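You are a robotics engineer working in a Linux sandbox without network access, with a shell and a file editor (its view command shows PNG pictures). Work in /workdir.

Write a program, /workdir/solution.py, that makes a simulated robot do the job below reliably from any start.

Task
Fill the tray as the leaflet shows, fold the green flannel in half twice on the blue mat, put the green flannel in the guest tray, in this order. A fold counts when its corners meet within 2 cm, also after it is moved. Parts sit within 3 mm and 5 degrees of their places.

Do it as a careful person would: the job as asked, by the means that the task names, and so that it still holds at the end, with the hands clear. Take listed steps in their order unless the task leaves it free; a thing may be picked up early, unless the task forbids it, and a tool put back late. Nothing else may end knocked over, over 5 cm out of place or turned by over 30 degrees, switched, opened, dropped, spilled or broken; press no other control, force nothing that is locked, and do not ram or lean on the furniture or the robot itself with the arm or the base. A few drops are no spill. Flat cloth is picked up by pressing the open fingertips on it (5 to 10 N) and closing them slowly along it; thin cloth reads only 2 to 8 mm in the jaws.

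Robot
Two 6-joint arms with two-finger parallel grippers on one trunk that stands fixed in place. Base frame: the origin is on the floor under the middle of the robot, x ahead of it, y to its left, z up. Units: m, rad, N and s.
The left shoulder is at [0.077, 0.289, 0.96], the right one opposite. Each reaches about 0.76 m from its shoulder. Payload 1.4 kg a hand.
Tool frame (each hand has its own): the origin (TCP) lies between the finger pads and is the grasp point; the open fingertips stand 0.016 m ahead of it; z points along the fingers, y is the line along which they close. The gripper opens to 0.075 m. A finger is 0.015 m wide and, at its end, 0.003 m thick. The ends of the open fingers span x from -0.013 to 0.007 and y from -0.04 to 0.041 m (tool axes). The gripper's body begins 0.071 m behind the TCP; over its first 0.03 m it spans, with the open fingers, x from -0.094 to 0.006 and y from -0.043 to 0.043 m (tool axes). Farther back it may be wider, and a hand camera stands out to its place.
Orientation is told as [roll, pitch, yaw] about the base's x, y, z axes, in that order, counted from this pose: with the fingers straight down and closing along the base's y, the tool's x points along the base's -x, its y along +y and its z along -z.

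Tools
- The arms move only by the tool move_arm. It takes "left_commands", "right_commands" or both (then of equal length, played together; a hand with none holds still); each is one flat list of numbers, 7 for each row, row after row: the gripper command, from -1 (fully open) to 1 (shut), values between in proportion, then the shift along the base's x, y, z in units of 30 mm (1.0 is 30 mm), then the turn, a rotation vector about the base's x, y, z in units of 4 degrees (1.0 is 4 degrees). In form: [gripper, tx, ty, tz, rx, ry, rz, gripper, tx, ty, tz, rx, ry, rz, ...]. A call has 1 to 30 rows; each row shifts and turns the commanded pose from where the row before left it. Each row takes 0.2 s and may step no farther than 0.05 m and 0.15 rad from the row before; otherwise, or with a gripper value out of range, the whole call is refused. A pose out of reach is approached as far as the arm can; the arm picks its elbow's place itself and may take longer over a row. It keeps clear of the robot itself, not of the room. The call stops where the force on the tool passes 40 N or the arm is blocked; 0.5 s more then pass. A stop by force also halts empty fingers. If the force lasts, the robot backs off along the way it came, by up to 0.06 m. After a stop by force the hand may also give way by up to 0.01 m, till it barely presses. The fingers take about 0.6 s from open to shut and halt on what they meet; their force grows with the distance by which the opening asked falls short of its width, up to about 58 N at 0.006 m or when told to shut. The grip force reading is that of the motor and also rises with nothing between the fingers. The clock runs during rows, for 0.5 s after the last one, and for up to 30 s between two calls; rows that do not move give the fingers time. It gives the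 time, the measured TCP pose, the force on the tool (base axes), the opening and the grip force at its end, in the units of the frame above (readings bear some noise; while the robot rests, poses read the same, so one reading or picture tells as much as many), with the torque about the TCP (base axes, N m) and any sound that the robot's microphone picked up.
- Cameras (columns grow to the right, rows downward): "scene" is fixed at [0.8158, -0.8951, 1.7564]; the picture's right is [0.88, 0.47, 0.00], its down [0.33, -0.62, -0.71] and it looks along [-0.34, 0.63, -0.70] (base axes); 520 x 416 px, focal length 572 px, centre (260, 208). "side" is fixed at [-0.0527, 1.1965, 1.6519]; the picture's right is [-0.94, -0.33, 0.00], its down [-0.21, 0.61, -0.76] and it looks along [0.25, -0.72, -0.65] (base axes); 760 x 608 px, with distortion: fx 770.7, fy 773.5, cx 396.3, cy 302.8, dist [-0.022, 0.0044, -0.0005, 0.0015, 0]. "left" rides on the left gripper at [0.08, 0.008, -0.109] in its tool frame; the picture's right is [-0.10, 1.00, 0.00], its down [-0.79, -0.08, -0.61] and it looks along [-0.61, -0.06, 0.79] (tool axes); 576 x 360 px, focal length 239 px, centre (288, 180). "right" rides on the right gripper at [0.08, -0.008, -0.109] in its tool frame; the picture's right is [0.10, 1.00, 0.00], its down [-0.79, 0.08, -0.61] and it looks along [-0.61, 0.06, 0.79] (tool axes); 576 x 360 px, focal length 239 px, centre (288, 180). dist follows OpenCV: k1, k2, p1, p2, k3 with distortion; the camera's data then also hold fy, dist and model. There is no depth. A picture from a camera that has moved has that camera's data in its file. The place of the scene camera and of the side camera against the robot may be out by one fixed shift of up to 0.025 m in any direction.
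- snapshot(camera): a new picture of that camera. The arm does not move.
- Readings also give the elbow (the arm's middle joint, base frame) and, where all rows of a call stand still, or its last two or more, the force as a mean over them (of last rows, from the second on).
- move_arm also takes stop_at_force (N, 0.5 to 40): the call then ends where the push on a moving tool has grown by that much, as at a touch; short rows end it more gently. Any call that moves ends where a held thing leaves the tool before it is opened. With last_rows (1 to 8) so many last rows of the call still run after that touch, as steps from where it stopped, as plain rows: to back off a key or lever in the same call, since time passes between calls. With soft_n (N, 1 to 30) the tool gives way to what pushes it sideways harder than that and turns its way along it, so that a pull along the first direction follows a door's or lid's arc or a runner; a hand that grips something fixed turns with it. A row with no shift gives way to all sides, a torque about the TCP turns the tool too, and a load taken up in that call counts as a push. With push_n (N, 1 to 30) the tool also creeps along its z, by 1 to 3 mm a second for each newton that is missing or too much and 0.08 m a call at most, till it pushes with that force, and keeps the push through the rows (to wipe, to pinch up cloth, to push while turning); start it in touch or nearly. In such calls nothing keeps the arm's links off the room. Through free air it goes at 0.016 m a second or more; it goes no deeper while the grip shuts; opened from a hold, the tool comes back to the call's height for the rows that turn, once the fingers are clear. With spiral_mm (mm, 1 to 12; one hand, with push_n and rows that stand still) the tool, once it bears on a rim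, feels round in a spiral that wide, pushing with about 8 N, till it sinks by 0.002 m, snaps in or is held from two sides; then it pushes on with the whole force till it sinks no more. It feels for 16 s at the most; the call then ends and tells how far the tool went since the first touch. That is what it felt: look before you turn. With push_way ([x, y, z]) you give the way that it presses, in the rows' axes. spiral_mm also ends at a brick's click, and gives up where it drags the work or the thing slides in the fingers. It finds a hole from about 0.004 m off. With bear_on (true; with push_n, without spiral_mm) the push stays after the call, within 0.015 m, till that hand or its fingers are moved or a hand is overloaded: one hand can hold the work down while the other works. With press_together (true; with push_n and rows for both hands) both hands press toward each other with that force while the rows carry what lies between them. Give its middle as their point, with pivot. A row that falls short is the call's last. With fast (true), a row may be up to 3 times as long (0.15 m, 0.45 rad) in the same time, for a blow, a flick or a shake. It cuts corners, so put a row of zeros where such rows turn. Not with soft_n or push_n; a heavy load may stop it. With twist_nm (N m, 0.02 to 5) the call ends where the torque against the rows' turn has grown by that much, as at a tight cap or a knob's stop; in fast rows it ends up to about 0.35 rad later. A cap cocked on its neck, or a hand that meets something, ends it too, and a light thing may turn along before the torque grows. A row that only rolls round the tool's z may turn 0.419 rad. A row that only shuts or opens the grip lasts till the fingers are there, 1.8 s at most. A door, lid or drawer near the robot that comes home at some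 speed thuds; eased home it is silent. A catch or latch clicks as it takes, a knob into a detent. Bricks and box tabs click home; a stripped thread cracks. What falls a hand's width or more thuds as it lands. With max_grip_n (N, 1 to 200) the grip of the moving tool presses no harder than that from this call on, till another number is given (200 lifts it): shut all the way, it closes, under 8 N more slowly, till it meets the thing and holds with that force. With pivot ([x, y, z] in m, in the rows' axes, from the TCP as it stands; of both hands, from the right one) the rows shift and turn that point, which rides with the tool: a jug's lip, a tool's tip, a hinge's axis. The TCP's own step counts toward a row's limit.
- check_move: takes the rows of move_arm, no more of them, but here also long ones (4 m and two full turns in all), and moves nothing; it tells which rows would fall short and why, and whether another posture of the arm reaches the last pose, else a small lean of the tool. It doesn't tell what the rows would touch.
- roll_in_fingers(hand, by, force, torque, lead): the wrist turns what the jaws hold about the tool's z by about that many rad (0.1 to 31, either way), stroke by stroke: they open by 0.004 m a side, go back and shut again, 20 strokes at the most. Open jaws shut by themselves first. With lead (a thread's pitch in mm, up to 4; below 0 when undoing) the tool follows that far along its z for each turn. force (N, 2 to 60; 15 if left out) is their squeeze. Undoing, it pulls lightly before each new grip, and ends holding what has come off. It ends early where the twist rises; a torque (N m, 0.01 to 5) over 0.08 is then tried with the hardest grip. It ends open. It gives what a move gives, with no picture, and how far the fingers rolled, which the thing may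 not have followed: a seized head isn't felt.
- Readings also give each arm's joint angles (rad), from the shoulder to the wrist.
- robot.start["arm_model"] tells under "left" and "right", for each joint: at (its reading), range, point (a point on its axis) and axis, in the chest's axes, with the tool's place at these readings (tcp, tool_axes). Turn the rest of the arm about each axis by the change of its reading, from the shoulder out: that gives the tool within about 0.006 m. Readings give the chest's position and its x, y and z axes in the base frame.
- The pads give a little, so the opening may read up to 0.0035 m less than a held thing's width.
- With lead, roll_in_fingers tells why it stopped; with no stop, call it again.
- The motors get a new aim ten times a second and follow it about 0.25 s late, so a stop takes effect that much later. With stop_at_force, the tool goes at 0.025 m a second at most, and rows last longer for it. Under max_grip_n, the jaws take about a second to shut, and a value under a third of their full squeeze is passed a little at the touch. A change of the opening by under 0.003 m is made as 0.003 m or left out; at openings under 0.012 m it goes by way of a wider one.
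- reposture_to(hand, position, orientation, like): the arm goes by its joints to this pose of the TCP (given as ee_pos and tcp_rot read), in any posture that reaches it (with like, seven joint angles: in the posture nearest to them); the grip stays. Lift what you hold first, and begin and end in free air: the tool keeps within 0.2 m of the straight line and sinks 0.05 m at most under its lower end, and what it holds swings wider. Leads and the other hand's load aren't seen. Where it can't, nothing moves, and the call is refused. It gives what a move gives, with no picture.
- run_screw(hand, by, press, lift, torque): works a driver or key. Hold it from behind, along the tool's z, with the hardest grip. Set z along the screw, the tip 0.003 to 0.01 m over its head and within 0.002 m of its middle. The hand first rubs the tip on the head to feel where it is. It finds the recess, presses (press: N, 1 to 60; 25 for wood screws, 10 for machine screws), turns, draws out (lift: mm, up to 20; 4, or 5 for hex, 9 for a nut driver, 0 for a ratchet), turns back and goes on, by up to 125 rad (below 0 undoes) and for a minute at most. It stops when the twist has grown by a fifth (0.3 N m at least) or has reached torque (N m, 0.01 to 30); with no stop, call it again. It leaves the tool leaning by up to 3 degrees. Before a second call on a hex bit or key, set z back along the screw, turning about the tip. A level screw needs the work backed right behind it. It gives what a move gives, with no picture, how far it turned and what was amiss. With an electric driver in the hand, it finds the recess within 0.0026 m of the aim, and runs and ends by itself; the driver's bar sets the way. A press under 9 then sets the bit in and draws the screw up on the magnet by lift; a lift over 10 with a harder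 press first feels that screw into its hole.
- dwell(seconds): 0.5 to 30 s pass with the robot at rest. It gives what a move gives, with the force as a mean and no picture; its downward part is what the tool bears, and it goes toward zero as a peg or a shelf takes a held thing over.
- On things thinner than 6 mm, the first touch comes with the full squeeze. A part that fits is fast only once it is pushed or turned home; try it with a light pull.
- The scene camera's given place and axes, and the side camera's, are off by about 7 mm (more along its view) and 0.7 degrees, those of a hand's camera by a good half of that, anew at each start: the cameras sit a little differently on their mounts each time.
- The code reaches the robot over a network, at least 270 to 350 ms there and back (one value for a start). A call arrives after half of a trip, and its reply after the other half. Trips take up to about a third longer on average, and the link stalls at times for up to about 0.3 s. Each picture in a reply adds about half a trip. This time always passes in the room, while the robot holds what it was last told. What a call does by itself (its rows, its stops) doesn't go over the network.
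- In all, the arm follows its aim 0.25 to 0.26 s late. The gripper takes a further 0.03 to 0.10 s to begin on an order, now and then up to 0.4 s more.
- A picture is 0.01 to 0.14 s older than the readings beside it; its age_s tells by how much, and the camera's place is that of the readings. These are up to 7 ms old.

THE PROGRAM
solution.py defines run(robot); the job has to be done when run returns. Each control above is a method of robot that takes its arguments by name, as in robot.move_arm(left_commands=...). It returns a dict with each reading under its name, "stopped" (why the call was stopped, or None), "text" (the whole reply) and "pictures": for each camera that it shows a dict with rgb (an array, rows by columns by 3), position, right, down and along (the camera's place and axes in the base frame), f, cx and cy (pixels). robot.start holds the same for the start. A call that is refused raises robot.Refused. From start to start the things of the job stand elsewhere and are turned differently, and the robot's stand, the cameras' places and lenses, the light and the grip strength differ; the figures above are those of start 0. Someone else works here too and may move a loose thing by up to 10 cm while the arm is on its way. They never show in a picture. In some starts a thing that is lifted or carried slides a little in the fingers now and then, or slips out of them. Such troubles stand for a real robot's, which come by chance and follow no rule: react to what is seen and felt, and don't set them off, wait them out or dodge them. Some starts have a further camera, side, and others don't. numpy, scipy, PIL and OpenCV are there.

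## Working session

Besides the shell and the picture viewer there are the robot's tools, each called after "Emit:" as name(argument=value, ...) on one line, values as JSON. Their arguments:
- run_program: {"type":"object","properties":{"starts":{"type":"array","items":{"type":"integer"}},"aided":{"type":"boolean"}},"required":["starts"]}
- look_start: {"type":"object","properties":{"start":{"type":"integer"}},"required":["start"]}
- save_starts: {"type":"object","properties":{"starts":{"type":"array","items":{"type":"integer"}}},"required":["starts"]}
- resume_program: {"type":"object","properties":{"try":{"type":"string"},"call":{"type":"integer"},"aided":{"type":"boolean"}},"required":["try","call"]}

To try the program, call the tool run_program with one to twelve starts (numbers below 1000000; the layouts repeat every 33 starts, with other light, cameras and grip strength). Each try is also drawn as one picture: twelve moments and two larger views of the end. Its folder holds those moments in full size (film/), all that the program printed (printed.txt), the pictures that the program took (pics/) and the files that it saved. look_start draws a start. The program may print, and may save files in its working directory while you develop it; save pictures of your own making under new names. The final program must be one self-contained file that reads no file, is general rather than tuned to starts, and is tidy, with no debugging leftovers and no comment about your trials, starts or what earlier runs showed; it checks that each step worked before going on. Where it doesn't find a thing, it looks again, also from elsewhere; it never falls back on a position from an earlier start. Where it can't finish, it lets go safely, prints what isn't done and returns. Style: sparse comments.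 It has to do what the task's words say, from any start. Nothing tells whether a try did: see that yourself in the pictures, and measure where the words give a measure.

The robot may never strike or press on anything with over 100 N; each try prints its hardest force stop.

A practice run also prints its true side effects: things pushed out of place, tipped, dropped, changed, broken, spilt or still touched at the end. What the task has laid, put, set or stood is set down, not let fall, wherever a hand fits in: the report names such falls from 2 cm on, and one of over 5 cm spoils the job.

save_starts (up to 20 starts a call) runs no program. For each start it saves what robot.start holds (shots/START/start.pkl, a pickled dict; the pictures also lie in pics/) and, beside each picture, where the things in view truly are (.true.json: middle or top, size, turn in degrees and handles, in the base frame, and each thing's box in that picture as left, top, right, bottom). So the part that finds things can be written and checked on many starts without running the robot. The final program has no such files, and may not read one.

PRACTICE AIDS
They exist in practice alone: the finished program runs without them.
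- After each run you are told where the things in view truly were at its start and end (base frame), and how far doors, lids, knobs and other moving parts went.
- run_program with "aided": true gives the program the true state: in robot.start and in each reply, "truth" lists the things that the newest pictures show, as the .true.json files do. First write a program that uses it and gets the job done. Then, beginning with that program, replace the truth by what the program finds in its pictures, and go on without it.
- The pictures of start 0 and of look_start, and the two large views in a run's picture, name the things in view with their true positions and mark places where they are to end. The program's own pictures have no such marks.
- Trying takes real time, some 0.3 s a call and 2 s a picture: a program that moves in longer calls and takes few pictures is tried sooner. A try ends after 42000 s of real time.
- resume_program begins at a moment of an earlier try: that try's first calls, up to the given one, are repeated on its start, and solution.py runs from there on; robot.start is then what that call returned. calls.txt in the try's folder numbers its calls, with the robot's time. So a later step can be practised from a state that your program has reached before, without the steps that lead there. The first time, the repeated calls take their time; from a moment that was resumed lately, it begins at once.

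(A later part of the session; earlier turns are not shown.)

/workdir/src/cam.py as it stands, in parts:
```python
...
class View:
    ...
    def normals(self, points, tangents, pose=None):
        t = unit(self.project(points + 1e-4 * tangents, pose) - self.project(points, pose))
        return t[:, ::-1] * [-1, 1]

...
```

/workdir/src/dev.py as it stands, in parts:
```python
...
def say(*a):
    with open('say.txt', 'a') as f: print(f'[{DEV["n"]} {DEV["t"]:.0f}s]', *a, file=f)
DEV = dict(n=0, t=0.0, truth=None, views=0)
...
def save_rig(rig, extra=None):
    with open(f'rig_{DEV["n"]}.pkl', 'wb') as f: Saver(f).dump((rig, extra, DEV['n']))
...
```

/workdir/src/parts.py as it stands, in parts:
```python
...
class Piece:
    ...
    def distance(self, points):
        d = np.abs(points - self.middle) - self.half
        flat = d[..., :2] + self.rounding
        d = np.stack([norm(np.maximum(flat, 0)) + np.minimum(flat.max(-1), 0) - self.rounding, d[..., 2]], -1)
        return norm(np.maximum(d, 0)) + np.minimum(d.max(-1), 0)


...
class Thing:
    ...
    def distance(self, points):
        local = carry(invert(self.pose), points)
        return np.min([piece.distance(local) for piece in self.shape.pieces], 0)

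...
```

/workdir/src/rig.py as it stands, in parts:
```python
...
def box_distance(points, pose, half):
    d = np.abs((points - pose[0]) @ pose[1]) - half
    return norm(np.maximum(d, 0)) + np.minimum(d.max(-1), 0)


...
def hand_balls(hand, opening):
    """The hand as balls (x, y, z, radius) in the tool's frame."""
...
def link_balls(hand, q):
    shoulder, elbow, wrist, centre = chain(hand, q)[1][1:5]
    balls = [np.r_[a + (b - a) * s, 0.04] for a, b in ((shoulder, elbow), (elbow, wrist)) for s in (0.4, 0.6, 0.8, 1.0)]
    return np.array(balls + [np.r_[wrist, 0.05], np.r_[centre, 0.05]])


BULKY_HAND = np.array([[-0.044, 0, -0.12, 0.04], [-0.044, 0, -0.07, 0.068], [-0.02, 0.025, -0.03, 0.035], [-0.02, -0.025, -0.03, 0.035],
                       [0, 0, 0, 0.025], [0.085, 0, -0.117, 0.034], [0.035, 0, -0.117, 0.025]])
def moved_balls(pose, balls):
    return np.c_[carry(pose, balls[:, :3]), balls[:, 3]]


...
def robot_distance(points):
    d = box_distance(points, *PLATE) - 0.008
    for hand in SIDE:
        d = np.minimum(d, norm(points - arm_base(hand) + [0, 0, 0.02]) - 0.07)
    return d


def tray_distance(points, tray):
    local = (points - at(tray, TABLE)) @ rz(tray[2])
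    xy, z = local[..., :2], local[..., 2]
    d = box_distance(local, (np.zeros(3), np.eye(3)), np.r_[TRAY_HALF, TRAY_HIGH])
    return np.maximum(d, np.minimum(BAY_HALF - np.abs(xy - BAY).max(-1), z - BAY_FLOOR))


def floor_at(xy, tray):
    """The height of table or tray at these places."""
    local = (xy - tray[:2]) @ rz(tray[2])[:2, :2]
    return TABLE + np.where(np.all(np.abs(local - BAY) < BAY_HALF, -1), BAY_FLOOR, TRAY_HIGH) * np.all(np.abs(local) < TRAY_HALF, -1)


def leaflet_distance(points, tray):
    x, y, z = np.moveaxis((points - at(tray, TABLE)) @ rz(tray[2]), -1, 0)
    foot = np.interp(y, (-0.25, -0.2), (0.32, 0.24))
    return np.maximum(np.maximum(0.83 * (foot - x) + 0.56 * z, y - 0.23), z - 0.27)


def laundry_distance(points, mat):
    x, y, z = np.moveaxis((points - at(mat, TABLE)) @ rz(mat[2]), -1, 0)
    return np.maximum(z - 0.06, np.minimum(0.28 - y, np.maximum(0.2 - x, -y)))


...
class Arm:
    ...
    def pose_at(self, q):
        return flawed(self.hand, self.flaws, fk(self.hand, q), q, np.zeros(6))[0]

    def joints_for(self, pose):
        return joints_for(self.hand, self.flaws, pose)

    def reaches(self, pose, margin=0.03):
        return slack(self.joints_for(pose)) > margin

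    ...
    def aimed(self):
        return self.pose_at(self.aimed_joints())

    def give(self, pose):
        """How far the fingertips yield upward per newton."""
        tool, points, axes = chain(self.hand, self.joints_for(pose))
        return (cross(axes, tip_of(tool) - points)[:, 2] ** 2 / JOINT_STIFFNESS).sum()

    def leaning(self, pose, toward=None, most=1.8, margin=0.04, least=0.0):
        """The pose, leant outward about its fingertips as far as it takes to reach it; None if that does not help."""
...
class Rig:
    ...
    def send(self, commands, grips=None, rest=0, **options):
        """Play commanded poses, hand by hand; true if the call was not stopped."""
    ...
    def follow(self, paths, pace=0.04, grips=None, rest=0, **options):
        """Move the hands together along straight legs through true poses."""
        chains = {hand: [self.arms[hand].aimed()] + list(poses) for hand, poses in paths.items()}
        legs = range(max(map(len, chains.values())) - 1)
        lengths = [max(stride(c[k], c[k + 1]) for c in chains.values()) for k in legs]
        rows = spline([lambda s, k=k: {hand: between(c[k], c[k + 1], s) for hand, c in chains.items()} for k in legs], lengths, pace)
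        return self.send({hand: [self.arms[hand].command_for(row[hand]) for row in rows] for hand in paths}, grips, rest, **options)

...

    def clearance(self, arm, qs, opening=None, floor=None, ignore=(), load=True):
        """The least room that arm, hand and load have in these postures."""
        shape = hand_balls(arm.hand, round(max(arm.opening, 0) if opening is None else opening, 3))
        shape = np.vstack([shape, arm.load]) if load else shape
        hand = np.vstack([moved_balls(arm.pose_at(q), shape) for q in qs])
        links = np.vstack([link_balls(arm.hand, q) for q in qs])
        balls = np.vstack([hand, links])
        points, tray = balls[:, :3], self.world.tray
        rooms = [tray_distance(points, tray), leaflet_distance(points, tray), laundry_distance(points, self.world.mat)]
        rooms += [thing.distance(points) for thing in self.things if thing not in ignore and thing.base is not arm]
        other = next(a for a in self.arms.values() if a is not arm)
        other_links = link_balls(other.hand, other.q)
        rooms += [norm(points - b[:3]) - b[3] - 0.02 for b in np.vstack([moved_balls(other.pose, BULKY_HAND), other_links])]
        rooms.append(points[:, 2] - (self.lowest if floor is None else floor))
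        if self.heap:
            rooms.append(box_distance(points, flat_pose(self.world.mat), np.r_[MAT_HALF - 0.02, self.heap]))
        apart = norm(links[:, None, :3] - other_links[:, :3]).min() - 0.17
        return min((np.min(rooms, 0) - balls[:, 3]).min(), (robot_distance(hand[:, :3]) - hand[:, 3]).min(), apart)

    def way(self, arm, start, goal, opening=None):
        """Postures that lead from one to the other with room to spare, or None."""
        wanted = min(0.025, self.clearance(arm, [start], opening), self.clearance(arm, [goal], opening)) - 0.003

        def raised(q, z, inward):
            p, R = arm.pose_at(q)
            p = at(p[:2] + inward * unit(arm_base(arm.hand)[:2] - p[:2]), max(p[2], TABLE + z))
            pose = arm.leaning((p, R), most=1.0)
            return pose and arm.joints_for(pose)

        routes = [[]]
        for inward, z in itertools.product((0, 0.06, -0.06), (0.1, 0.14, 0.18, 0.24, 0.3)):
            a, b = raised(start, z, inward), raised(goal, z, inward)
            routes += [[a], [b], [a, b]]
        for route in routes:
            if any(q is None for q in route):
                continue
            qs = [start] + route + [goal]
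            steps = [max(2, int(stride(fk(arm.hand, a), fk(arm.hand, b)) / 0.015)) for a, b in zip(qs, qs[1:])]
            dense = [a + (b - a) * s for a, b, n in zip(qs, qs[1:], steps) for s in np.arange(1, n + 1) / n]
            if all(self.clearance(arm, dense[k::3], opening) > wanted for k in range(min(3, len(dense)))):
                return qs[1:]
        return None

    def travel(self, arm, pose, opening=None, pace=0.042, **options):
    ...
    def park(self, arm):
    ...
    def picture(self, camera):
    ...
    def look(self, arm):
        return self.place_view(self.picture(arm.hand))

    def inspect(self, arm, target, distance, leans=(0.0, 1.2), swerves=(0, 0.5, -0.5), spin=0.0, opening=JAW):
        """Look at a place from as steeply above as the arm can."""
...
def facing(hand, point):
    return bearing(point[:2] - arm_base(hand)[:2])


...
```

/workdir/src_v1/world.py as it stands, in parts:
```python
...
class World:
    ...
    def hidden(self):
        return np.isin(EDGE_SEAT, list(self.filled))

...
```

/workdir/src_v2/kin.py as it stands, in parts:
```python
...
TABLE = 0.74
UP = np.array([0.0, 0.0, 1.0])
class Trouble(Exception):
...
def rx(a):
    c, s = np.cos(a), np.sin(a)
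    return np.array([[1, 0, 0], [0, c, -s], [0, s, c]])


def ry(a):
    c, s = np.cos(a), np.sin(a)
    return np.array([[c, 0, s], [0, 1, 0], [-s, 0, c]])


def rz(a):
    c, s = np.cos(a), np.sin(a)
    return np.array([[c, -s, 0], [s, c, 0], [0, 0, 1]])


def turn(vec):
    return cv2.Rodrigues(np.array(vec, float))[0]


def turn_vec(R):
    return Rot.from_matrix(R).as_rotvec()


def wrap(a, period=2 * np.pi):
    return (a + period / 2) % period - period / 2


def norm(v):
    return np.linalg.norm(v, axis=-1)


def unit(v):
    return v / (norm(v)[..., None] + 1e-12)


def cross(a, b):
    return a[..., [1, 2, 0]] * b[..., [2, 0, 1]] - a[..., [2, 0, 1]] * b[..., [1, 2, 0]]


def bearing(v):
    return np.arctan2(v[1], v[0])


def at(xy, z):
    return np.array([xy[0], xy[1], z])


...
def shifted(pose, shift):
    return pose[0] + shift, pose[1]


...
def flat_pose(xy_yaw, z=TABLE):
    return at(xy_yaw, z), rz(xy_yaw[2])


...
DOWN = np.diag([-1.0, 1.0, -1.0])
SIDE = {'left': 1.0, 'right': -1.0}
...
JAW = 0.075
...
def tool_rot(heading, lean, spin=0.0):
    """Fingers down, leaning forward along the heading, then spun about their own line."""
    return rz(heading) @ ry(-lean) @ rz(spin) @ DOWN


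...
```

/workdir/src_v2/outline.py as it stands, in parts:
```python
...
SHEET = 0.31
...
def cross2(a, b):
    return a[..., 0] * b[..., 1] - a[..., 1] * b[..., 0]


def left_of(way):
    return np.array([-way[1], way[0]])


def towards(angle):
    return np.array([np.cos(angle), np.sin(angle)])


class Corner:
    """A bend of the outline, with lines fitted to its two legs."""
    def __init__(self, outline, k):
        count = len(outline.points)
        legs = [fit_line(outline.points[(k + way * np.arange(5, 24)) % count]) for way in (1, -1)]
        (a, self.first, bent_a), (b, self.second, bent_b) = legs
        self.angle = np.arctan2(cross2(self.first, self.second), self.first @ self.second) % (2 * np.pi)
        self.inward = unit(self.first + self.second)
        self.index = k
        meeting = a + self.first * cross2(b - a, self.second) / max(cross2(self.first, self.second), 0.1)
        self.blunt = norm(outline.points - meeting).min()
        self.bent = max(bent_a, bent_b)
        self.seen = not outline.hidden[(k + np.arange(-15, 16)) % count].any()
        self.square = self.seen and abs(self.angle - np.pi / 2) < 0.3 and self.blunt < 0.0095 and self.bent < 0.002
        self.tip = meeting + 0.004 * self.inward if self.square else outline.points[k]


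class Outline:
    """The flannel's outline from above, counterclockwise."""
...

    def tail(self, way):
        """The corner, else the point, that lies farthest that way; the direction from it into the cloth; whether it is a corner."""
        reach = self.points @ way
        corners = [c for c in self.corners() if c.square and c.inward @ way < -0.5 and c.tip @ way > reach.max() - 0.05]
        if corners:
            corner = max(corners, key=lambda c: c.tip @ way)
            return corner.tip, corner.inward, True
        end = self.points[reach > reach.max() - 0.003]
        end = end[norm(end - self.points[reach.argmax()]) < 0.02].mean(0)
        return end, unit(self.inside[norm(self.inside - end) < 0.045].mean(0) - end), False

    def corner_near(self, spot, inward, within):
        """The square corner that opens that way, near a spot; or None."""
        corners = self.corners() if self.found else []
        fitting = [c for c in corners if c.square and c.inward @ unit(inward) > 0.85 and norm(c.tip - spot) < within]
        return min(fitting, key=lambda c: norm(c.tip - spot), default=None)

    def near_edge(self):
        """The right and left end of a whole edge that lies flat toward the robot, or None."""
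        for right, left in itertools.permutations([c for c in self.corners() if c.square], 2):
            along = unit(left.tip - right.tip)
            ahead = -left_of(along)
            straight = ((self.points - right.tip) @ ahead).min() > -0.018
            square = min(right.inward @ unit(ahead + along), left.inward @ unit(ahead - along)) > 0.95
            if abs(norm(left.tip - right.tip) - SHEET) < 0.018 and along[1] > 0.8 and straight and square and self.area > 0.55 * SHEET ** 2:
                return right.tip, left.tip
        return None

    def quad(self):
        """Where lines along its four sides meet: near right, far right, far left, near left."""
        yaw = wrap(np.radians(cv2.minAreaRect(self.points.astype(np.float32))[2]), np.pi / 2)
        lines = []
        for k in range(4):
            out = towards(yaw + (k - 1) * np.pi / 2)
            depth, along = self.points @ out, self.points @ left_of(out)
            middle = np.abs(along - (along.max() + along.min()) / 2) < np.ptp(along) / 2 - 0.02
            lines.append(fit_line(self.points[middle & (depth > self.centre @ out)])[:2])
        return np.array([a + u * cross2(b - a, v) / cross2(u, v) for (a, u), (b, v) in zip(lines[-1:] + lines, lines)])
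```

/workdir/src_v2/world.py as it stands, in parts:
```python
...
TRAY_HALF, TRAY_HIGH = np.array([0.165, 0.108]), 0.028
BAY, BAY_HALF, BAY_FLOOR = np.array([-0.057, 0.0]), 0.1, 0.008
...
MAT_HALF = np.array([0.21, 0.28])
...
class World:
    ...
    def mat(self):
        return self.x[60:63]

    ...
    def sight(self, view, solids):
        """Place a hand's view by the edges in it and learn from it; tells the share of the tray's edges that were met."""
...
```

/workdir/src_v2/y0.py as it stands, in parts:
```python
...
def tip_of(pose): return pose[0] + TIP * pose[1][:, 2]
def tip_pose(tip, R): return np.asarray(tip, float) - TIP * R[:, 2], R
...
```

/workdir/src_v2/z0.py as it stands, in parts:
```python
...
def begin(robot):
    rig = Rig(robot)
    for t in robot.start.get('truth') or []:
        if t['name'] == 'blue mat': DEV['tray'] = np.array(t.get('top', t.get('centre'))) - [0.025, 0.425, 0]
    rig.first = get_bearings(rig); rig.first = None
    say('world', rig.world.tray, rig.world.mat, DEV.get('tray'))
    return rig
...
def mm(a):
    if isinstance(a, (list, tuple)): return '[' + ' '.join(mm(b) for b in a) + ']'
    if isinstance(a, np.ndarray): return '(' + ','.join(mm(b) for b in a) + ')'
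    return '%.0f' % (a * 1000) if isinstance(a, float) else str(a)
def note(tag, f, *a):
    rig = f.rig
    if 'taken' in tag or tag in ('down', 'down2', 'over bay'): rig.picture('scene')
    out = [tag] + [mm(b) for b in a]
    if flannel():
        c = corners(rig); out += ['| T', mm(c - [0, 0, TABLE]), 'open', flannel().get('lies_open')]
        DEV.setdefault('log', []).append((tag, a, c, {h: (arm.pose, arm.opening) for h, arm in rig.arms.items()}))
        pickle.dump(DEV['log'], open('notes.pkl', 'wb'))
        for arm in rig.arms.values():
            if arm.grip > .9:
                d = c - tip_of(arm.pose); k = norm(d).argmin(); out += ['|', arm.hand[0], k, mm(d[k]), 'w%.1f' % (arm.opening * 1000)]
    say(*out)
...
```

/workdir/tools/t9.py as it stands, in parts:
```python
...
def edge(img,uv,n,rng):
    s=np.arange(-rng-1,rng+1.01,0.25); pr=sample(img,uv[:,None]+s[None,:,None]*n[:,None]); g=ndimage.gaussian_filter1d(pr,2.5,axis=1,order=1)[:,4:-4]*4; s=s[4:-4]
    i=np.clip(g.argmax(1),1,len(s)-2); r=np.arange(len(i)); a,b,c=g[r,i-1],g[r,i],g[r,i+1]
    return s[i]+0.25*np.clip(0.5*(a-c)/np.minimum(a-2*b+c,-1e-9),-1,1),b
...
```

```bash
cd /workdir; cp src/cloth.py src_v2/cloth_039.py; cp src/outline.py src_v2/outline_039.py; python - <<'E'
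s=open('src/rig.py').read()
old=s[s.index("    def clearance(self"):s.index("    def way(self")]
new='''    def clearance(self, arm, qs, opening=None, floor=None, ignore=(), load=True, alone=False):
        """The least room that arm, hand and load have in these postures."""
        shape = hand_balls(arm.hand, round(max(arm.opening, 0) if opening is None else opening, 3))
        shape = np.vstack([shape, arm.load]) if load else shape
        hand = np.vstack([moved_balls(arm.pose_at(q), shape) for q in qs])
        links = np.vstack([link_balls(arm.hand, q) for q in qs])
        balls = np.vstack([hand, links])
        points, tray = balls[:, :3], self.world.tray
        rooms = [tray_distance(points, tray), leaflet_distance(points, tray), laundry_distance(points, self.world.mat)]
        rooms += [thing.distance(points) for thing in self.things if thing not in ignore and thing.base is not arm]
        rooms.append(points[:, 2] - (self.lowest if floor is None else floor))
        if self.heap:
            rooms.append(box_distance(points, flat_pose(self.world.mat), np.r_[MAT_HALF - 0.02, self.heap]))
        room = min((np.min(rooms, 0) - balls[:, 3]).min(), (robot_distance(hand[:, :3]) - hand[:, 3]).min())
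        if alone:
            return room
        other = next(a for a in self.arms.values() if a is not arm)
        other_links = link_balls(other.hand, other.q)
        other_balls = np.vstack([moved_balls(other.pose, BULKY_HAND), other_links])
        between_arms = (norm(points[:, None] - other_balls[:, :3]) - other_balls[:, 3] - balls[:, 3:]).min() - 0.02
        return min(room, between_arms, norm(links[:, None, :3] - other_links[:, :3]).min() - 0.17)

'''
s=s.replace(old,new); open('src/rig.py','w').write(s)

s=open('src/outline.py').read()
s=s.replace("""        self.inward = unit(self.first + self.second)
        self.index = k
""","""        self.inward = unit(self.first + self.second) if self.angle < 2.4 else -outline.normals[k]
""")
old=s[s.index("    def tail(self"):s.index("    def corner_near")]
new='''    def grips(self, merit):
        """Places on the rim to pinch, best first; corners, and square ones above all, count for more."""
        rated = [(merit(c.tip) + (0.06 if c.square else 0.02), c) for c in self.corners()]
        rated += [(merit(self.points[k]), Corner(self, k)) for k in range(0, len(self.points), 12)]
        return [corner for _, corner in sorted(rated, key=lambda pair: -pair[0]) if corner.seen]

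'''
s=s.replace(old,new)
old=s[s.index("    def near_edge"):s.index("    def quad")]
new='''    def near_edge(self):
        """The corners at the right and left end of a whole edge that lies toward the robot, or None."""
        for right, left in itertools.permutations([c for c in self.corners() if c.square], 2):
            along = unit(left.tip - right.tip)
            ahead = -left_of(along)
            straight = ((self.points - right.tip) @ ahead).min() > -0.025
            square = min(right.inward @ unit(ahead + along), left.inward @ unit(ahead - along)) > 0.93
            if -0.04 < norm(left.tip - right.tip) - SHEET < 0.018 and along[1] > 0.8 and straight and square and self.area > 0.57 * SHEET ** 2:
                return right, left
        return None

'''
s=s.replace(old,new); open('src/outline.py','w').write(s)
E
cat > src/cloth.py <<'E'


# ---------------------------------------------------------------- handling the flannel

ACROSS = np.pi / 2
AHEAD, LEFT = np.array([1.0, 0.0]), np.array([0.0, 1.0])
TRAIL_WAY = towards(0.9)
LEAST_LEAN = {'left': 0.0, 'right': 0.35}
ONE_LAYER, FOUR_LAYERS = 0.0057, 0.0098


class Flannel:
    def __init__(self, rig):
        self.rig = rig
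        self.left, self.right = rig.arms['left'], rig.arms['right']
        self.mat_corner = rig.world.mat[:2] - MAT_HALF
        self.station = self.choose_station()
        self.folds = 0
        self.tried = []

    def choose_station(self):
        """Where the near right corner is to lie: well on the mat, yet within the right arm's reach."""
        for share in np.linspace(1, 0, 11):
            roomy = np.maximum(self.mat_corner + [0.06, 0.052], [0.295, 0.15])
            tight = np.maximum(self.mat_corner + [0.02, 0.012], [0.295, 0.1])
            spot = tight + share * (roomy - tight)
            if self.pinch_pose(self.right, spot + 0.03, ACROSS, most=0.62):
                break
        return spot

    def floor(self, xy):
        return float(floor_at(xy, self.rig.world.tray))

    def level(self, xy, heading):
        """Whether a pinch there stays on the table or on the floor of the bay."""
        spots = xy + np.array(list(itertools.product((-0.01, 0.01), np.linspace(-0.032, 0.032, 9)))) @ rz(heading)[:2, :2].T
        floors = floor_at(spots, self.rig.world.tray)
        return floors.min() == floors.max() < TABLE + TRAY_HIGH and spots[:, 0].min() > self.mat_corner[0] - 0.02

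    def pinch_pose(self, arm, xy, heading, top=0.005, most=0.77, roll=0.0, width=0.06):
        if not self.level(xy, heading):
            return None
        tip = at(xy - 0.007 * towards(heading) * (arm is self.right), self.floor(xy) + top)
        pose = arm.leaning(tip_pose(tip, rz(heading) @ rx(-roll) @ DOWN), heading, most, 0.06, LEAST_LEAN[arm.hand])
        if pose and arm.reaches(shifted(pose, 0.03 * UP), 0.02) and self.rig.clearance(arm, [arm.joints_for(pose)], width, floor=0) > 0.003:
            return pose
        return None

    def pinch_along(self, arm, xy, way, top=0.005, stray=1.5):
        """A pose that closes as nearly along that way as the arm can, or None."""
        for off in sorted(np.linspace(-stray, stray, 17), key=abs):
            for heading in sorted(wrap(bearing(way) + off + np.array([ACROSS, -ACROSS])), key=lambda h: abs(wrap(h - 1.0))):
                pose = self.pinch_pose(arm, xy, heading, top)
                if pose:
                    return pose
        return None

    def hold(self, arm, tip, heading, toward=None):
        for back in np.arange(0, 1, 0.05) * np.sign(heading - facing(arm.hand, tip)):
            pose = arm.leaning(tip_pose(tip, tool_rot(heading - back, 0)), toward, least=LEAST_LEAN[arm.hand])
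            if pose:
                return pose
        raise Trouble(f'the {arm.hand} arm cannot hold the flannel there')

    def rolled(self, arm, tip, heading, roll):
        """A pose that tilts the pinched ridge about its own length."""
        for lean in np.arange(LEAST_LEAN[arm.hand], 1.2, 0.025):
            pose = tip_pose(tip, rz(heading) @ rx(-roll) @ ry(-lean) @ DOWN)
            if arm.reaches(pose, 0.04):
                return pose
        raise Trouble(f'the {arm.hand} arm cannot hold the flannel there')

    def has_room(self, arm, poses):
        return self.rig.clearance(arm, list(map(arm.joints_for, poses)), floor=TABLE - 0.01, alone=True) > 0.002

    def glide(self, paths, pace, **options):
        for arm, poses in paths.items():
            if not self.has_room(arm, poses):
                raise Trouble(f'the {arm.hand} hand has no room')
        return self.rig.follow({arm.hand: poses for arm, poses in paths.items()}, pace, **options)

    @staticmethod
    def holds(arm):
        return arm.grip > 0.99 and 0.0007 < arm.opening < 0.035

    def check_hold(self, *arms):
        if not all(map(self.holds, arms)):
            raise Trouble('the flannel is not in the fingers')

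    def hover(self, arm, pose, width):
        if pose is None:
            raise Trouble(f'the {arm.hand} hand cannot pinch the flannel where it lies')
        if not self.rig.travel(arm, arm.leaning(shifted(pose, 0.07 * UP)) or pose, opening=width):
            raise Trouble(f'the {arm.hand} hand was stopped on its way')

    def pinch(self, poses, force=7.0, shift=np.zeros(3)):
        """From hovering, press the open fingertips on the cloth and close them slowly."""
        rig = self.rig
        if not rig.follow({arm.hand: [shifted(pose, 0.03 * UP), shifted(pose, 0.014 * UP)] for arm, pose in poses.items()}, 0.02):
            raise Trouble('the fingers were stopped above the flannel')
        presses = {arm: 0.7 * at(pose[0] - arm.pose[0], 0) - (0.003 + force * arm.give(pose)) * UP for arm, pose in poses.items()}
        rig.follow({arm.hand: [shifted(pose, presses[arm])] for arm, pose in poses.items()}, 0.01, rest=1)
        if not self.jaws(poses, 0, 10, shift):
            self.jaws(poses, 0, 1)
        rig.follow({arm.hand: [shifted(pose, shift + 0.012 * UP)] for arm, pose in poses.items()}, 0.02)
        self.check_hold(*poses)

    def take(self, arm, pose, width=0.058, **options):
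        self.hover(arm, pose, width)
        self.pinch({arm: pose}, **options)

    def jaws(self, arms, width, rows, shift=np.zeros(3)):
        return self.rig.send({arm.hand: [shifted(arm.aim, shift * (k + 1) / rows) for k in range(rows)] for arm in arms},
                             {arm.hand: 1 - 2 * np.linspace(arm.opening, width, rows + 1)[1:].clip(0, JAW) / JAW for arm in arms})

    def move(self, tips, headings=None, pace=0.03, toward=None, **options):
        """Take the fingertips through these points, leaning as little as they may; headings are those at the end."""
        chains = {arm: np.array([tip_of(arm.aimed())] + list(points)) for arm, points in tips.items()}
        counts = np.maximum(1, np.ceil(np.max([norm(np.diff(c, axis=0)) for c in chains.values()], 0) / 0.03)).astype(int)
        paths = {}
        for arm, points in chains.items():
            R = arm.aimed()[1]
            upright = turn(cross(R[:, 2], -UP) * np.arccos(min(-R[2, 2], 1)) / max(norm(R[:2, 2]), 1e-9)) @ R
            first = bearing(-upright[:, 0])
            steps = [a + (b - a) * (k + 1) / n for a, b, n in zip(points, points[1:], counts) for k in range(n)]
            turns = np.linspace(first, (headings or {}).get(arm, first), len(steps) + 1)[1:]
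            off = turn_vec(R @ self.hold(arm, points[0], first, toward)[1].T)
            paths[arm] = []
            for k, (tip, heading) in enumerate(zip(steps, turns)):
                pose = self.hold(arm, tip, heading, toward)
                eased = tip_pose(tip, turn(off * max(0, 1 - (k + 1) / 4)) @ pose[1])
                paths[arm].append(eased if arm.reaches(eased, 0.01) else pose)
        return self.glide(paths, pace, **options)

    def carry(self, tips, *arguments, **options):
        arrived = self.move(tips, *arguments, **options)
        self.check_hold(*tips)
        if not arrived:
            raise Trouble('the hands were stopped with the flannel')

    def let_go(self, *arms, width=0.05):
        self.jaws(arms, width, 4)
        self.rise(*arms)

    def rise(self, *arms):
        self.rig.follow({arm.hand: [arm.leaning(shifted(arm.aimed(), 0.07 * UP), margin=0.0) or arm.aimed()] for arm in arms}, 0.025)

    def survey(self, height=0.005, rows=None):
        """The flannel's outline, looked at from more places if part of it is out of sight."""
        def from_above(y, ahead=0.0):
            for more in (0, 0.04, 0.08):
                with contextlib.suppress(Trouble):
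                    tip = [max(self.mat_corner[0] + 0.08, 0.3) + ahead, y + more, TABLE + 0.26]
                    self.rig.travel(self.left, self.hold(self.left, tip, ACROSS), opening=JAW)
                    break
            return self.rig.look(self.left)

        views = [from_above(y) for y in ((self.mat_corner[1] + 0.01, self.station[1] + 0.2) if rows is None else rows)]
        outline = Outline(self.rig.world, views, height)
        for y, ahead in ((0.36, 0.06), (-0.15, 0.0)) if rows is None else ():
            if not outline.found or outline.hidden.mean() > 0.03:
                views.append(from_above(self.mat_corner[1] + y, ahead))
                outline = Outline(self.rig.world, views, height)
        if not outline.found:
            raise Trouble('the flannel is not to be seen')
        return outline

    def both(self, path, span, headings=None, origin=None, **options):
        """Carry both hands side by side; the path gives how far ahead of the station and how high."""
        x, y = self.station + [0, 0.03] if origin is None else origin
        self.carry({arm: [[x + ahead, y + aside, TABLE + z] for ahead, z in path]
                    for arm, aside in ((self.right, 0), (self.left, span))}, headings, **options)

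    # ---- spreading

    def pick(self, corners, top_layer=False):
        """Pinch the first of these places that the left hand reaches; of several layers, the top one."""
        left = self.left
        for corner in corners:
            rim = self.pinch_along(left, corner.tip + (0.022 if corner.square else 0.016) * corner.inward, corner.inward)
            inner = self.pinch_along(left, corner.tip + 0.052 * corner.inward, corner.inward, 0.008 + 0.005 * self.folds, 0.8)
            if rim and not top_layer:
                self.take(left, rim)
                note('picked', self, corner.tip - self.station, corner.square)
                if not inner or left.opening < (ONE_LAYER if corner.square else FOUR_LAYERS):
                    return corner.tip
                self.let_go(left, width=0.058)
            elif not inner:
                continue
            self.take(left, inner, force=5.0)
            note('picked top', self, corner.tip - self.station, corner.square)
            return corner.tip
        raise Trouble('the flannel lies out of reach')

    def draw_to_station(self):
        """Let the flannel hang from the left hand and trail it over the mat, up to the station."""
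        left = self.left
        tip = tip_of(left.aimed())
        path = [at(self.station + along * TRAIL_WAY, TABLE + z) for along, z in ((0.42, 0.43), (0.41, 0.385), (0.02, 0.04), (0, 0.015))]
        self.carry({left: [tip + 0.08 * UP, at((tip + path[0]) / 2, TABLE + 0.38), path[0]]}, {left: bearing(TRAIL_WAY) - ACROSS}, pace=0.035, rest=2)
        self.folds = 0
        self.carry({left: path[1:]})
        self.let_go(left)

    def fetch_corner(self, outline):
        """Trail the flannel by one outermost place after another till its diagonal shows that this was a corner."""
        for _ in range(6):
            def merit(spot):
                return norm(spot - outline.centre) - 0.1 * sum(norm(spot - other) < 0.06 for other in self.tried[-3:])

            grips = outline.grips(merit)
            self.tried.append(grips[0].tip if grips else self.station)
            self.pick(grips, self.folds > 0)
            self.draw_to_station()
            self.tried = [self.station]
            outline = self.survey()
            note('kite', self, np.ptp(outline.points @ TRAIL_WAY), outline.area / SHEET ** 2)
            if np.ptp(outline.points @ TRAIL_WAY) > 0.375:
                for corner in outline.grips(lambda spot: -spot @ TRAIL_WAY):
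                    pose = (corner.tip @ TRAIL_WAY < (outline.points @ TRAIL_WAY).min() + 0.025 and
                            self.pinch_along(self.right, corner.tip + 0.022 * corner.inward, corner.inward))
                    if pose:
                        return self.take(self.right, pose)
        raise Trouble('no corner of the flannel came free')

    def trail(self, span, heading=ACROSS):
        """Let the cloth hang from both hands, then draw it onto the mat so that its lowest part stays behind."""
        self.both([(0.08, 0.35), (-0.03, 0.33)], span, {self.left: ACROSS, self.right: heading}, rest=2)
        self.folds = 0
        self.both([(-0.025, 0.3), (0.04, 0.263), (0.19, 0.115)], span, pace=0.025)

    def put_down(self, arm):
        x, y, _ = tip_of(arm.aimed())
        for ahead in np.arange(0.04, -0.12, -0.02):
            if self.has_room(arm, [self.hold(arm, [x + ahead, y, TABLE + 0.016], ACROSS)]):
                break
        self.carry({arm: [[x + ahead, y, TABLE + 0.022]]}, {arm: ACROSS})
        self.let_go(arm)

    def spread(self, outline):
        """Get two neighbouring corners into the hands and lay the flannel out by them."""
        self.fetch_corner(outline)
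        note('corner taken', self)
        outline = self.survey(rows=self.station[1] + np.array([0.1, 0.26]))
        for attempt in range(4):
            tip = tip_of(self.right.pose)
            diagonal = unit(outline.points[norm(outline.points - tip[:2]).argmax()] - tip[:2])
            grips = outline.grips(lambda spot: -spot[0] if attempt else abs(cross2(diagonal, spot - tip[:2])))
            self.pick([c for c in grips if (0.15 if c.square or attempt else 0.24) < norm(at(c.tip, TABLE) - tip) < 0.335])
            self.trail(0.245, 0.4)
            self.put_down(self.left)
            outline = self.survey(rows=self.station[1] + np.array([0.2, 0.03]))
            note('trailed', self, bool(outline.near_edge()), outline.area / SHEET ** 2)
            if outline.near_edge():
                break
        self.put_down(self.right)
        self.rig.park(self.right)

    def recover(self):
        """Lay down whatever is held, on the mat, and clear the hands."""
        left, right = self.left, self.right
        with contextlib.suppress(Trouble):
            if self.holds(left) and self.holds(right):
                self.trail(np.clip(norm(tip_of(left.pose) - tip_of(right.pose)), 0.245, 0.28))
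                self.put_down(left)
        with contextlib.suppress(Trouble):
            if self.holds(left) and not self.holds(right):
                self.free_hand(right)
                self.rig.park(right)
                self.draw_to_station()
        for arm in (left, right):
            for spot in self.station + np.array([[0.12, 0.06], [0.05, 0.04], [0.0, 0.02]]) + 0.2 * LEFT * (arm is left):
                with contextlib.suppress(Trouble):
                    if self.holds(arm) and tip_of(arm.pose)[2] > TABLE + 0.035:
                        self.carry({arm: [at(spot, TABLE + 0.025)]})
            self.free_hand(arm)
        self.rig.park(right)

    def free_hand(self, arm):
        if arm.grip > -0.3 or tip_of(arm.pose)[2] < TABLE + 0.06:
            self.let_go(arm)

    # ---- folding

    def take_near_corners(self, corners):
        """Pinch both near corners, closing across the near edge."""
        def pose_for(arm, corner):
            ahead, inward = (corner.first, corner.second) if arm is self.right else (corner.second, corner.first)
            return self.pinch_along(arm, corner.tip + 0.018 * ahead + 0.013 * inward, -left_of(inward) * SIDE[arm.hand], stray=0.4)

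        corners = dict(zip((self.right, self.left), corners))
        poses = {arm: pose_for(arm, corner) for arm, corner in corners.items()}
        for arm, pose in poses.items():
            self.hover(arm, all(poses.values()) and pose or None, 0.055)
        for arm, rough in corners.items():
            corner = Outline(self.rig.world, [self.rig.look(arm)], near=rough.tip).corner_near(rough.tip, rough.inward, 0.015)
            poses[arm] = corner and pose_for(arm, corner) or poses[arm]
        self.pinch(poses)
        note('near taken', self)
        if max(arm.opening for arm in poses) > 0.007:
            raise Trouble('a corner is doubled')

    def laid_corners(self, spots, within):
        """Each hand's camera finds the corner that lies below its own."""
        corners = [Outline(self.rig.world, [self.rig.look(arm)], near=spot).corner_near(spot, AHEAD + side * LEFT, within)
                   for arm, spot, side in zip((self.right, self.left), spots, (1, -1))]
        note('laid', self, [c and c.tip for c in corners])
        if None in corners or abs(norm(corners[0].tip - corners[1].tip) - SHEET) > 0.015:
            return None
        return np.array([c.tip for c in corners])

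    def fold_once(self, corners):
        """Lift the near edge, lay the far half down first, and bring the held corners back onto the others."""
        self.take_near_corners(corners)
        arms, span = (self.right, self.left), SHEET - 0.031
        origin = np.array([max(self.mat_corner[0] + 0.045, 0.305), self.station[1] + 0.025])
        headings = dict.fromkeys(arms, ACROSS)
        self.both([(0.08, 0.12)], span, headings, origin)
        for _ in range(3):
            self.both([(0.08, 0.32), (-0.03, 0.32)], span, headings, origin, rest=4)
            self.both([(-0.03, 0.29), (0.03, 0.264), (0.18, 0.119), (0.1, 0.09)], span, headings, origin, pace=0.025)
            below = self.laid_corners(origin + [[-0.005, -0.015], [-0.005, span + 0.014]], 0.05)
            if below is not None and abs(below[0, 0] - below[1, 0]) < 0.025:
                break
        else:
            raise Trouble('the lower half does not lie flat')
        along = unit(below[1] - below[0])
        ahead = -left_of(along)
        spots = below + np.outer([TUNE['xr'], TUNE['xl']], ahead) + np.outer([0.013 + TUNE['yr'], -0.013 + TUNE['yl']], along)

        def glide(*path):
            self.glide({arm: [self.rolled(arm, at(spot + more * ahead, TABLE + z), bearing(along), TUNE['roll']) for more, z in path]
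                        for arm, spot in zip(arms, spots)}, 0.015)

        glide((0.015, 0.045), (0, TUNE['z']))
        self.check_hold(*arms)
        note('down', self, [tip_of(arm.pose) - at(spot, TABLE) for arm, spot in zip(arms, spots)])
        self.folds = 1
        self.jaws(arms, TUNE['open'], 4)
        glide((-0.035, TUNE['z'] + 0.008), (-0.04, TUNE['z'] + 0.026))
        self.rise(*arms)
        self.rig.park(self.right)
        return below

    def reopen(self, quad):
        """Lift the strip's top layer with both hands and lay the flannel out again."""
        along = unit(quad[3] - quad[0])
        ahead = -left_of(along)
        poses = {self.right: self.pinch_along(self.right, quad[0] + 0.06 * ahead + 0.014 * along, ahead, 0.011, 0.5),
                 self.left: self.pinch_along(self.left, quad[3] + 0.06 * ahead - 0.03 * along, ahead, 0.011, 0.5)}
        for arm, pose in poses.items():
            self.hover(arm, all(poses.values()) and pose or None, 0.055)
        self.pinch(poses, 5.0)
        note('reopening', self)
        self.trail(0.26)
        self.put_down(self.left)
        self.put_down(self.right)
        self.rig.park(self.right)

    def fold_again(self, quad):
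        """Turn the strip's left end over onto its right end."""
        left, rig = self.left, self.rig
        ahead = unit(quad[1] - quad[0] + quad[2] - quad[3])
        along = unit(quad[0] - quad[3])
        heading = bearing(left_of(along))
        spot = quad[3] + 0.07 * unit(quad[2] - quad[3]) + 0.02 * along
        self.take(left, self.pinch_pose(left, spot, heading), 0.06, shift=at(0.026 * along, 0))
        note('end taken', self)

        def glide(origin, path, pace):
            self.glide({left: [self.rolled(left, at(origin + y * along, TABLE + z), heading, -roll) for y, z, roll in path]}, pace)

        glide(spot, ((0.026, 0.025, 0), (0.04, 0.065, 0.2), (0.08, 0.1, 0.5)), 0.02)
        self.check_hold(left)
        view = rig.inspect(self.right, at(quad[0] + 0.03 * ahead, TABLE), 0.25)
        rig.park(self.right)
        corner = self.follow_corner(view, quad[0], -along, ahead)
        note('still corner', self, corner, corner - quad[0])
        end = corner + 0.065 * left_of(along) - TUNE['y2'] * along
        glide(end, ((-0.107, 0.115, 0.8), (-0.052, 0.095, 1.0), (-0.012, 0.06, 1.05), (0, 0.036, 1.05)), 0.018)
        self.check_hold(left)
        note('down2', self, tip_of(left.pose) - at(end, TABLE))
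        self.folds = 2
        self.jaws([left], 0.035, 4)
        glide(end, ((0.028, 0.036, 0.95), (0.062, 0.045, 0.85)), 0.01)
        glide(end, ((0.07, 0.11, 0.4),), 0.02)

    def follow_corner(self, view, corner, along, ahead):
        """Where the two edges that met near this corner meet now."""
        outline = Outline(self.rig.world, [view], 0.008, near=corner)
        points = outline.points - corner if outline.found else np.zeros((0, 2))
        u, v = points @ along, points @ ahead
        ends, sides = u[(u < 0.04) & (v > 0.015) & (v < 0.06)], v[(v < 0.03) & (u > 0.03) & (u < 0.08)]
        if min(len(ends), len(sides)) < 10:
            raise Trouble('the strip has shifted')
        return corner + np.median(ends) * along + np.median(sides) * ahead

    def stow(self, quad):
        """Lift the folded flannel by its near edge and trail it into the tray's bay, from right to left."""
        left, tray = self.left, self.rig.world.tray
        ahead = unit(quad[1] - quad[0] + quad[2] - quad[3])
        spot = quad[0] + TUNE['d3'] * unit(quad[3] - quad[0]) + 0.026 * ahead
        self.take(left, self.pinch_pose(left, spot, bearing(left_of(ahead)), 0.011, roll=0.2), JAW, force=8.0, shift=at(0.03 * ahead, 0))
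        note('packet taken', self)
        self.carry({left: [at(spot + x * ahead, TABLE + z) for x, z in ((0.03, 0.045), (0.06, 0.12), (0.08, 0.18))]}, pace=0.02)
        path = ((-0.088, 0.175), (-0.088, 0.135), (-0.045, 0.115), (0.005, 0.065), (0.02, 0.04), (0.024, 0.022))
        points = carry(flat_pose(tray), [(BAY[0] + TUNE['d3'] - 0.072, y, BAY_FLOOR + z) for y, z in path])
        self.carry({left: points[:1]}, {left: tray[2]}, pace=0.025, rest=2)
        note('over bay', self)
        self.carry({left: points[1:]}, pace=0.015)
        self.let_go(left, width=0.06)
E
cat > src/z8.py <<'E'

TUNE = dict(xr=0.033, xl=0.033, yr=-0.003, yl=-0.012, y2=0.033, d3=0.065, roll=0.55, z=0.02, open=0.022)
VARIANTS = [dict(roll=0.55, z=0.02, open=0.022), dict(roll=0.55, z=0.02, open=0.022), dict(roll=0.55, z=0.03, open=0.022), dict(roll=0.8, z=0.026, open=0.022)]
def rel(rig, ids):
    c = corners(rig)[ids]
    return mm(c[1:, :2] - c[0, :2]) + ' z' + mm(c[:, 2] - TABLE) + ' max ' + mm(norm(c[:, None, :2] - c[:, :2]).max())
def worst(rig):
    c = corners(rig)[:, :2]; return norm(c[:, None] - c).max()
def peek(f, spot, inward, tag, views=((-0.1, 0.0), (0.5, 0.0))):
    ns = []
    for lean, off in views:
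        base = wrap(bearing(inward) + off - facing('left', spot))
        with contextlib.suppress(Trouble):
            ns.append(f.rig.inspect(f.left, at(spot, f.floor(spot) + 0.012), 0.19, (lean, lean + 0.35), base + np.array([0, -0.4, 0.4, -0.8, 0.8])).n)
    if not ns: f.rig.look(f.left)
    say('peek', tag, *ns)
def one_round(f, rng, ends):
    rig = f.rig
    k = rng.integers(len(VARIANTS)); TUNE.update(VARIANTS[k])
    below = f.fold_once(ends)
    held = [a for a in DEV['log'] if a[0] == 'down'][-1]
    T, T2 = (norm(held[2] - tip_of(held[3][h][0])).argmin() for h in ('right', 'left'))
    ids = [(2 * T - T2) % 4, T, (2 * T2 - T) % 4, T2]
    peek(f, below[1], AHEAD - LEFT, 'F1_2'); peek(f, below[0], AHEAD + LEFT, 'F1_0')
    q = f.survey(0.008).quad()
    c = corners(rig)[ids]; say('F1', k, 'T-B', mm(c[1] - c[0]), "T'-B'", mm(c[3] - c[2]), 'B moved', mm(c[[0, 2], :2] - below), 'ids', *ids)
    if norm((c[1] - c[0])[:2]) > 0.02 or abs((c[3] - c[2])[0]) > 0.018 or rng.random() < 0.3:
        return f.reopen(q)
    save_rig(rig, DEV['tray'])
    f.fold_again(q)
    q = f.survey(0.014, f.station[1] + np.array([-0.05, 0.09])).quad(); say("F2 T,B',T'", rel(rig, ids), 'quad', mm(q - corners(rig)[ids[0], :2]))
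    peek(f, q[0], AHEAD + LEFT, 'F2', ((-0.1, 0.0), (0.5, 0.5), (0.5, -0.5)))
    if worst(rig) > 0.045: return
    save_rig(rig, DEV['tray'])
    f.stow(q)
    centre = carry(flat_pose(rig.world.tray), at(BAY, 0))[:2]
    q = f.survey(0.022, centre[1] + np.array([-0.1, 0.02])).quad()
    say("BAY T,B',T'", rel(rig, ids), 'quad', mm(q - centre))
    peek(f, q[3], AHEAD - LEFT, 'BAY', ((-0.1, 0.0), (0.5, 0.5), (0.5, -0.5)))
def cloth_lab(rig, until):
    f = Flannel(rig)
    rng = np.random.default_rng(int(rig.world.tray[0] * 1e6))
    say('station', f.station, f.mat_corner)
    tries = 0
    while DEV['t'] < until:
        try:
            o = f.survey(); ends = o.near_edge(); note('SURVEY', f, ends and [c.tip - f.station for c in ends], o.area / SHEET ** 2)
            if ends is None or tries > 1 or f.folds:
                tries = 0; f.spread(o); continue
            tries += 1
            one_round(f, rng, ends); tries = 0
        except Trouble as e:
            note('TROUBLE', f, str(e), [t.name for t in traceback.extract_tb(e.__traceback__)[1:5]])
            with contextlib.suppress(Trouble): f.recover()
def run(robot):
    cloth_lab(begin(robot), 700)
E
python - <<'E'
s=open('/workdir/src/z0.py').read()
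s=s.replace("if 'taken' in tag or tag in ('down', 'down2', 'over bay'): rig.picture('scene')","if 'taken' in tag or 'picked' in tag or tag in ('down', 'down2', 'over bay', 'reopening'): rig.picture('scene')")
s=s.replace("if arm.grip > .9:","if arm.grip > .9 and arm.opening > .0005:")
open('/workdir/src/z0.py','w').write(s)
E
./mk.sh setup outline cloth z0 z8 dev; sed -n 1,60p src/fill.py | head -80; grep -n "class Thing" -A40 src/parts.py | head -70
```

```text
1755 solution.py


# ---------------------------------------------------------------- filling the tray

ABOVE_PARTS = TABLE + 0.085
# Where to look for parts: the hand, the place relative to the tray, the hand's spin.
LOOKOUTS = (('right', (-0.14, -0.19), 0), ('right', (-0.15, -0.33), 0), ('right', (-0.02, -0.23), 0), ('right', (0.06, -0.2), 1),
            ('right', (0.06, -0.25), -1), ('right', (0.21, -0.2), 0))
ELSEWHERE = (('right', (-0.16, -0.27), 1), ('right', (-0.16, -0.27), -1), ('right', (0.02, -0.34), 0), ('right', (0.2, -0.32), 0),
             ('right', (0.1, -0.12), 0), ('right', (-0.08, -0.05), 0), ('left', (-0.1, -0.05), 0), ('left', (0.08, -0.05), 0),
             ('left', (0.2, 0.06), 0), ('left', (-0.05, 0.18), 0))


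class Filler:
    def __init__(self, rig):
        self.rig = rig
        self.tray = Fixtures(rig.world)
        self.parts = kit(self.tray)

    # ---- finding

    def screens(self, part):
        return [self.tray] + [thing for thing in self.rig.things if thing is not part]

    def set_down(self, part, pose):
        on_tray = floor_at(pose[0][:2], self.rig.world.tray) > TABLE
        part.put(pose, self.tray if on_tray else None)
        if part not in self.rig.things:
            self.rig.things.append(part)

    def accept(self, part, fit):
        self.set_down(part, fit.pose)
        part.yaw_doubt = np.hypot(np.sqrt(fit.spread[5, 5]), 0.005)

    def forget(self, part):
        part.base, part.seated = None, False
        self.rig.things = [thing for thing in self.rig.things if thing is not part]

    def refit(self, part, views, shift=0.003, least=FOUND):
        """Follow a resting part over a short way; None if it is out of sight."""
        fit = Fit(part.shape, part.pose, views, resting_doubt(part.shape, part.pose, shift, part.yaw_doubt), self.screens(part))
        note('refit', self, part, fit)
        if fit.merit > least:
            self.accept(part, fit)
        return bool(fit.merit > least) if fit.seen > 0.4 or fit.merit > least else None

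    def examine(self, target, first=None, count=2):
        """Close views of a place from several sides."""
        rig, views = self.rig, []
        for arm in sorted(rig.arms.values(), key=lambda arm: (arm is not first, norm(target - arm_base(arm.hand)))):
            for side in (1, -1):
                for swerve, distance in itertools.product((0.8, 0.55, 0.3, 0.1), (0.19, 0.23, 0.28, 0.34)):
                    with contextlib.suppress(Trouble):
                        views.append(rig.inspect(arm, target, distance, (0.1, 0.85), (side * swerve,)))
                        break
            rig.park(arm)
            if len(views) >= count:
                break
        return views

130:class Thing:
131-    """A shape somewhere: in the room, or riding on the tray or in a hand."""
132-
133-    def __init__(self, name, shape):
134-        self.name, self.shape = name, shape
135-        self.base = self.local = None
136-
137-    def put(self, pose, base=None):
138-        self.base, self.local = base, compose(invert(base.pose), pose) if base else pose
139-
140-    @property
141-    def pose(self):
142-        return compose(self.base.pose, self.local) if self.base else self.local
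143-
144-    def solids(self):
145-        return [carry(self.pose, piece.points[::2]) for piece in self.shape.pieces]
146-
147-    def distance(self, points):
148-        local = carry(invert(self.pose), points)
149-        return np.min([piece.distance(local) for piece in self.shape.pieces], 0)
150-
151-    def hides(self, points, eye):
152-        back = invert(self.pose)
153-        points, eye = carry(back, points), carry(back, eye)
154-        if norm(cross(self.shape.middle - eye, unit(points - eye))).min(initial=1) > np.hypot(self.shape.radius, self.shape.height / 2):
155-            return np.zeros(len(points), bool)
156-        return self.shape.hides(points, eye)
157-
158-
159-class Sight:
160-    """What one view shows of a shape at about a pose."""
161-
162-    def __init__(self, view, shape, pose, screens):
163-        self.view, self.shape = view, shape
164-        points, normals, pieces = shape.contour(view, compose(invert(pose), view.pose))
165-        self.full = len(points)
166-        shown = self.shown(carry(pose, points), screens)
167-        self.points, self.normals, self.pieces = points[shown], normals[shown], pieces[shown]
168-
169-    def shown(self, points, screens):
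170-        view = self.view
```

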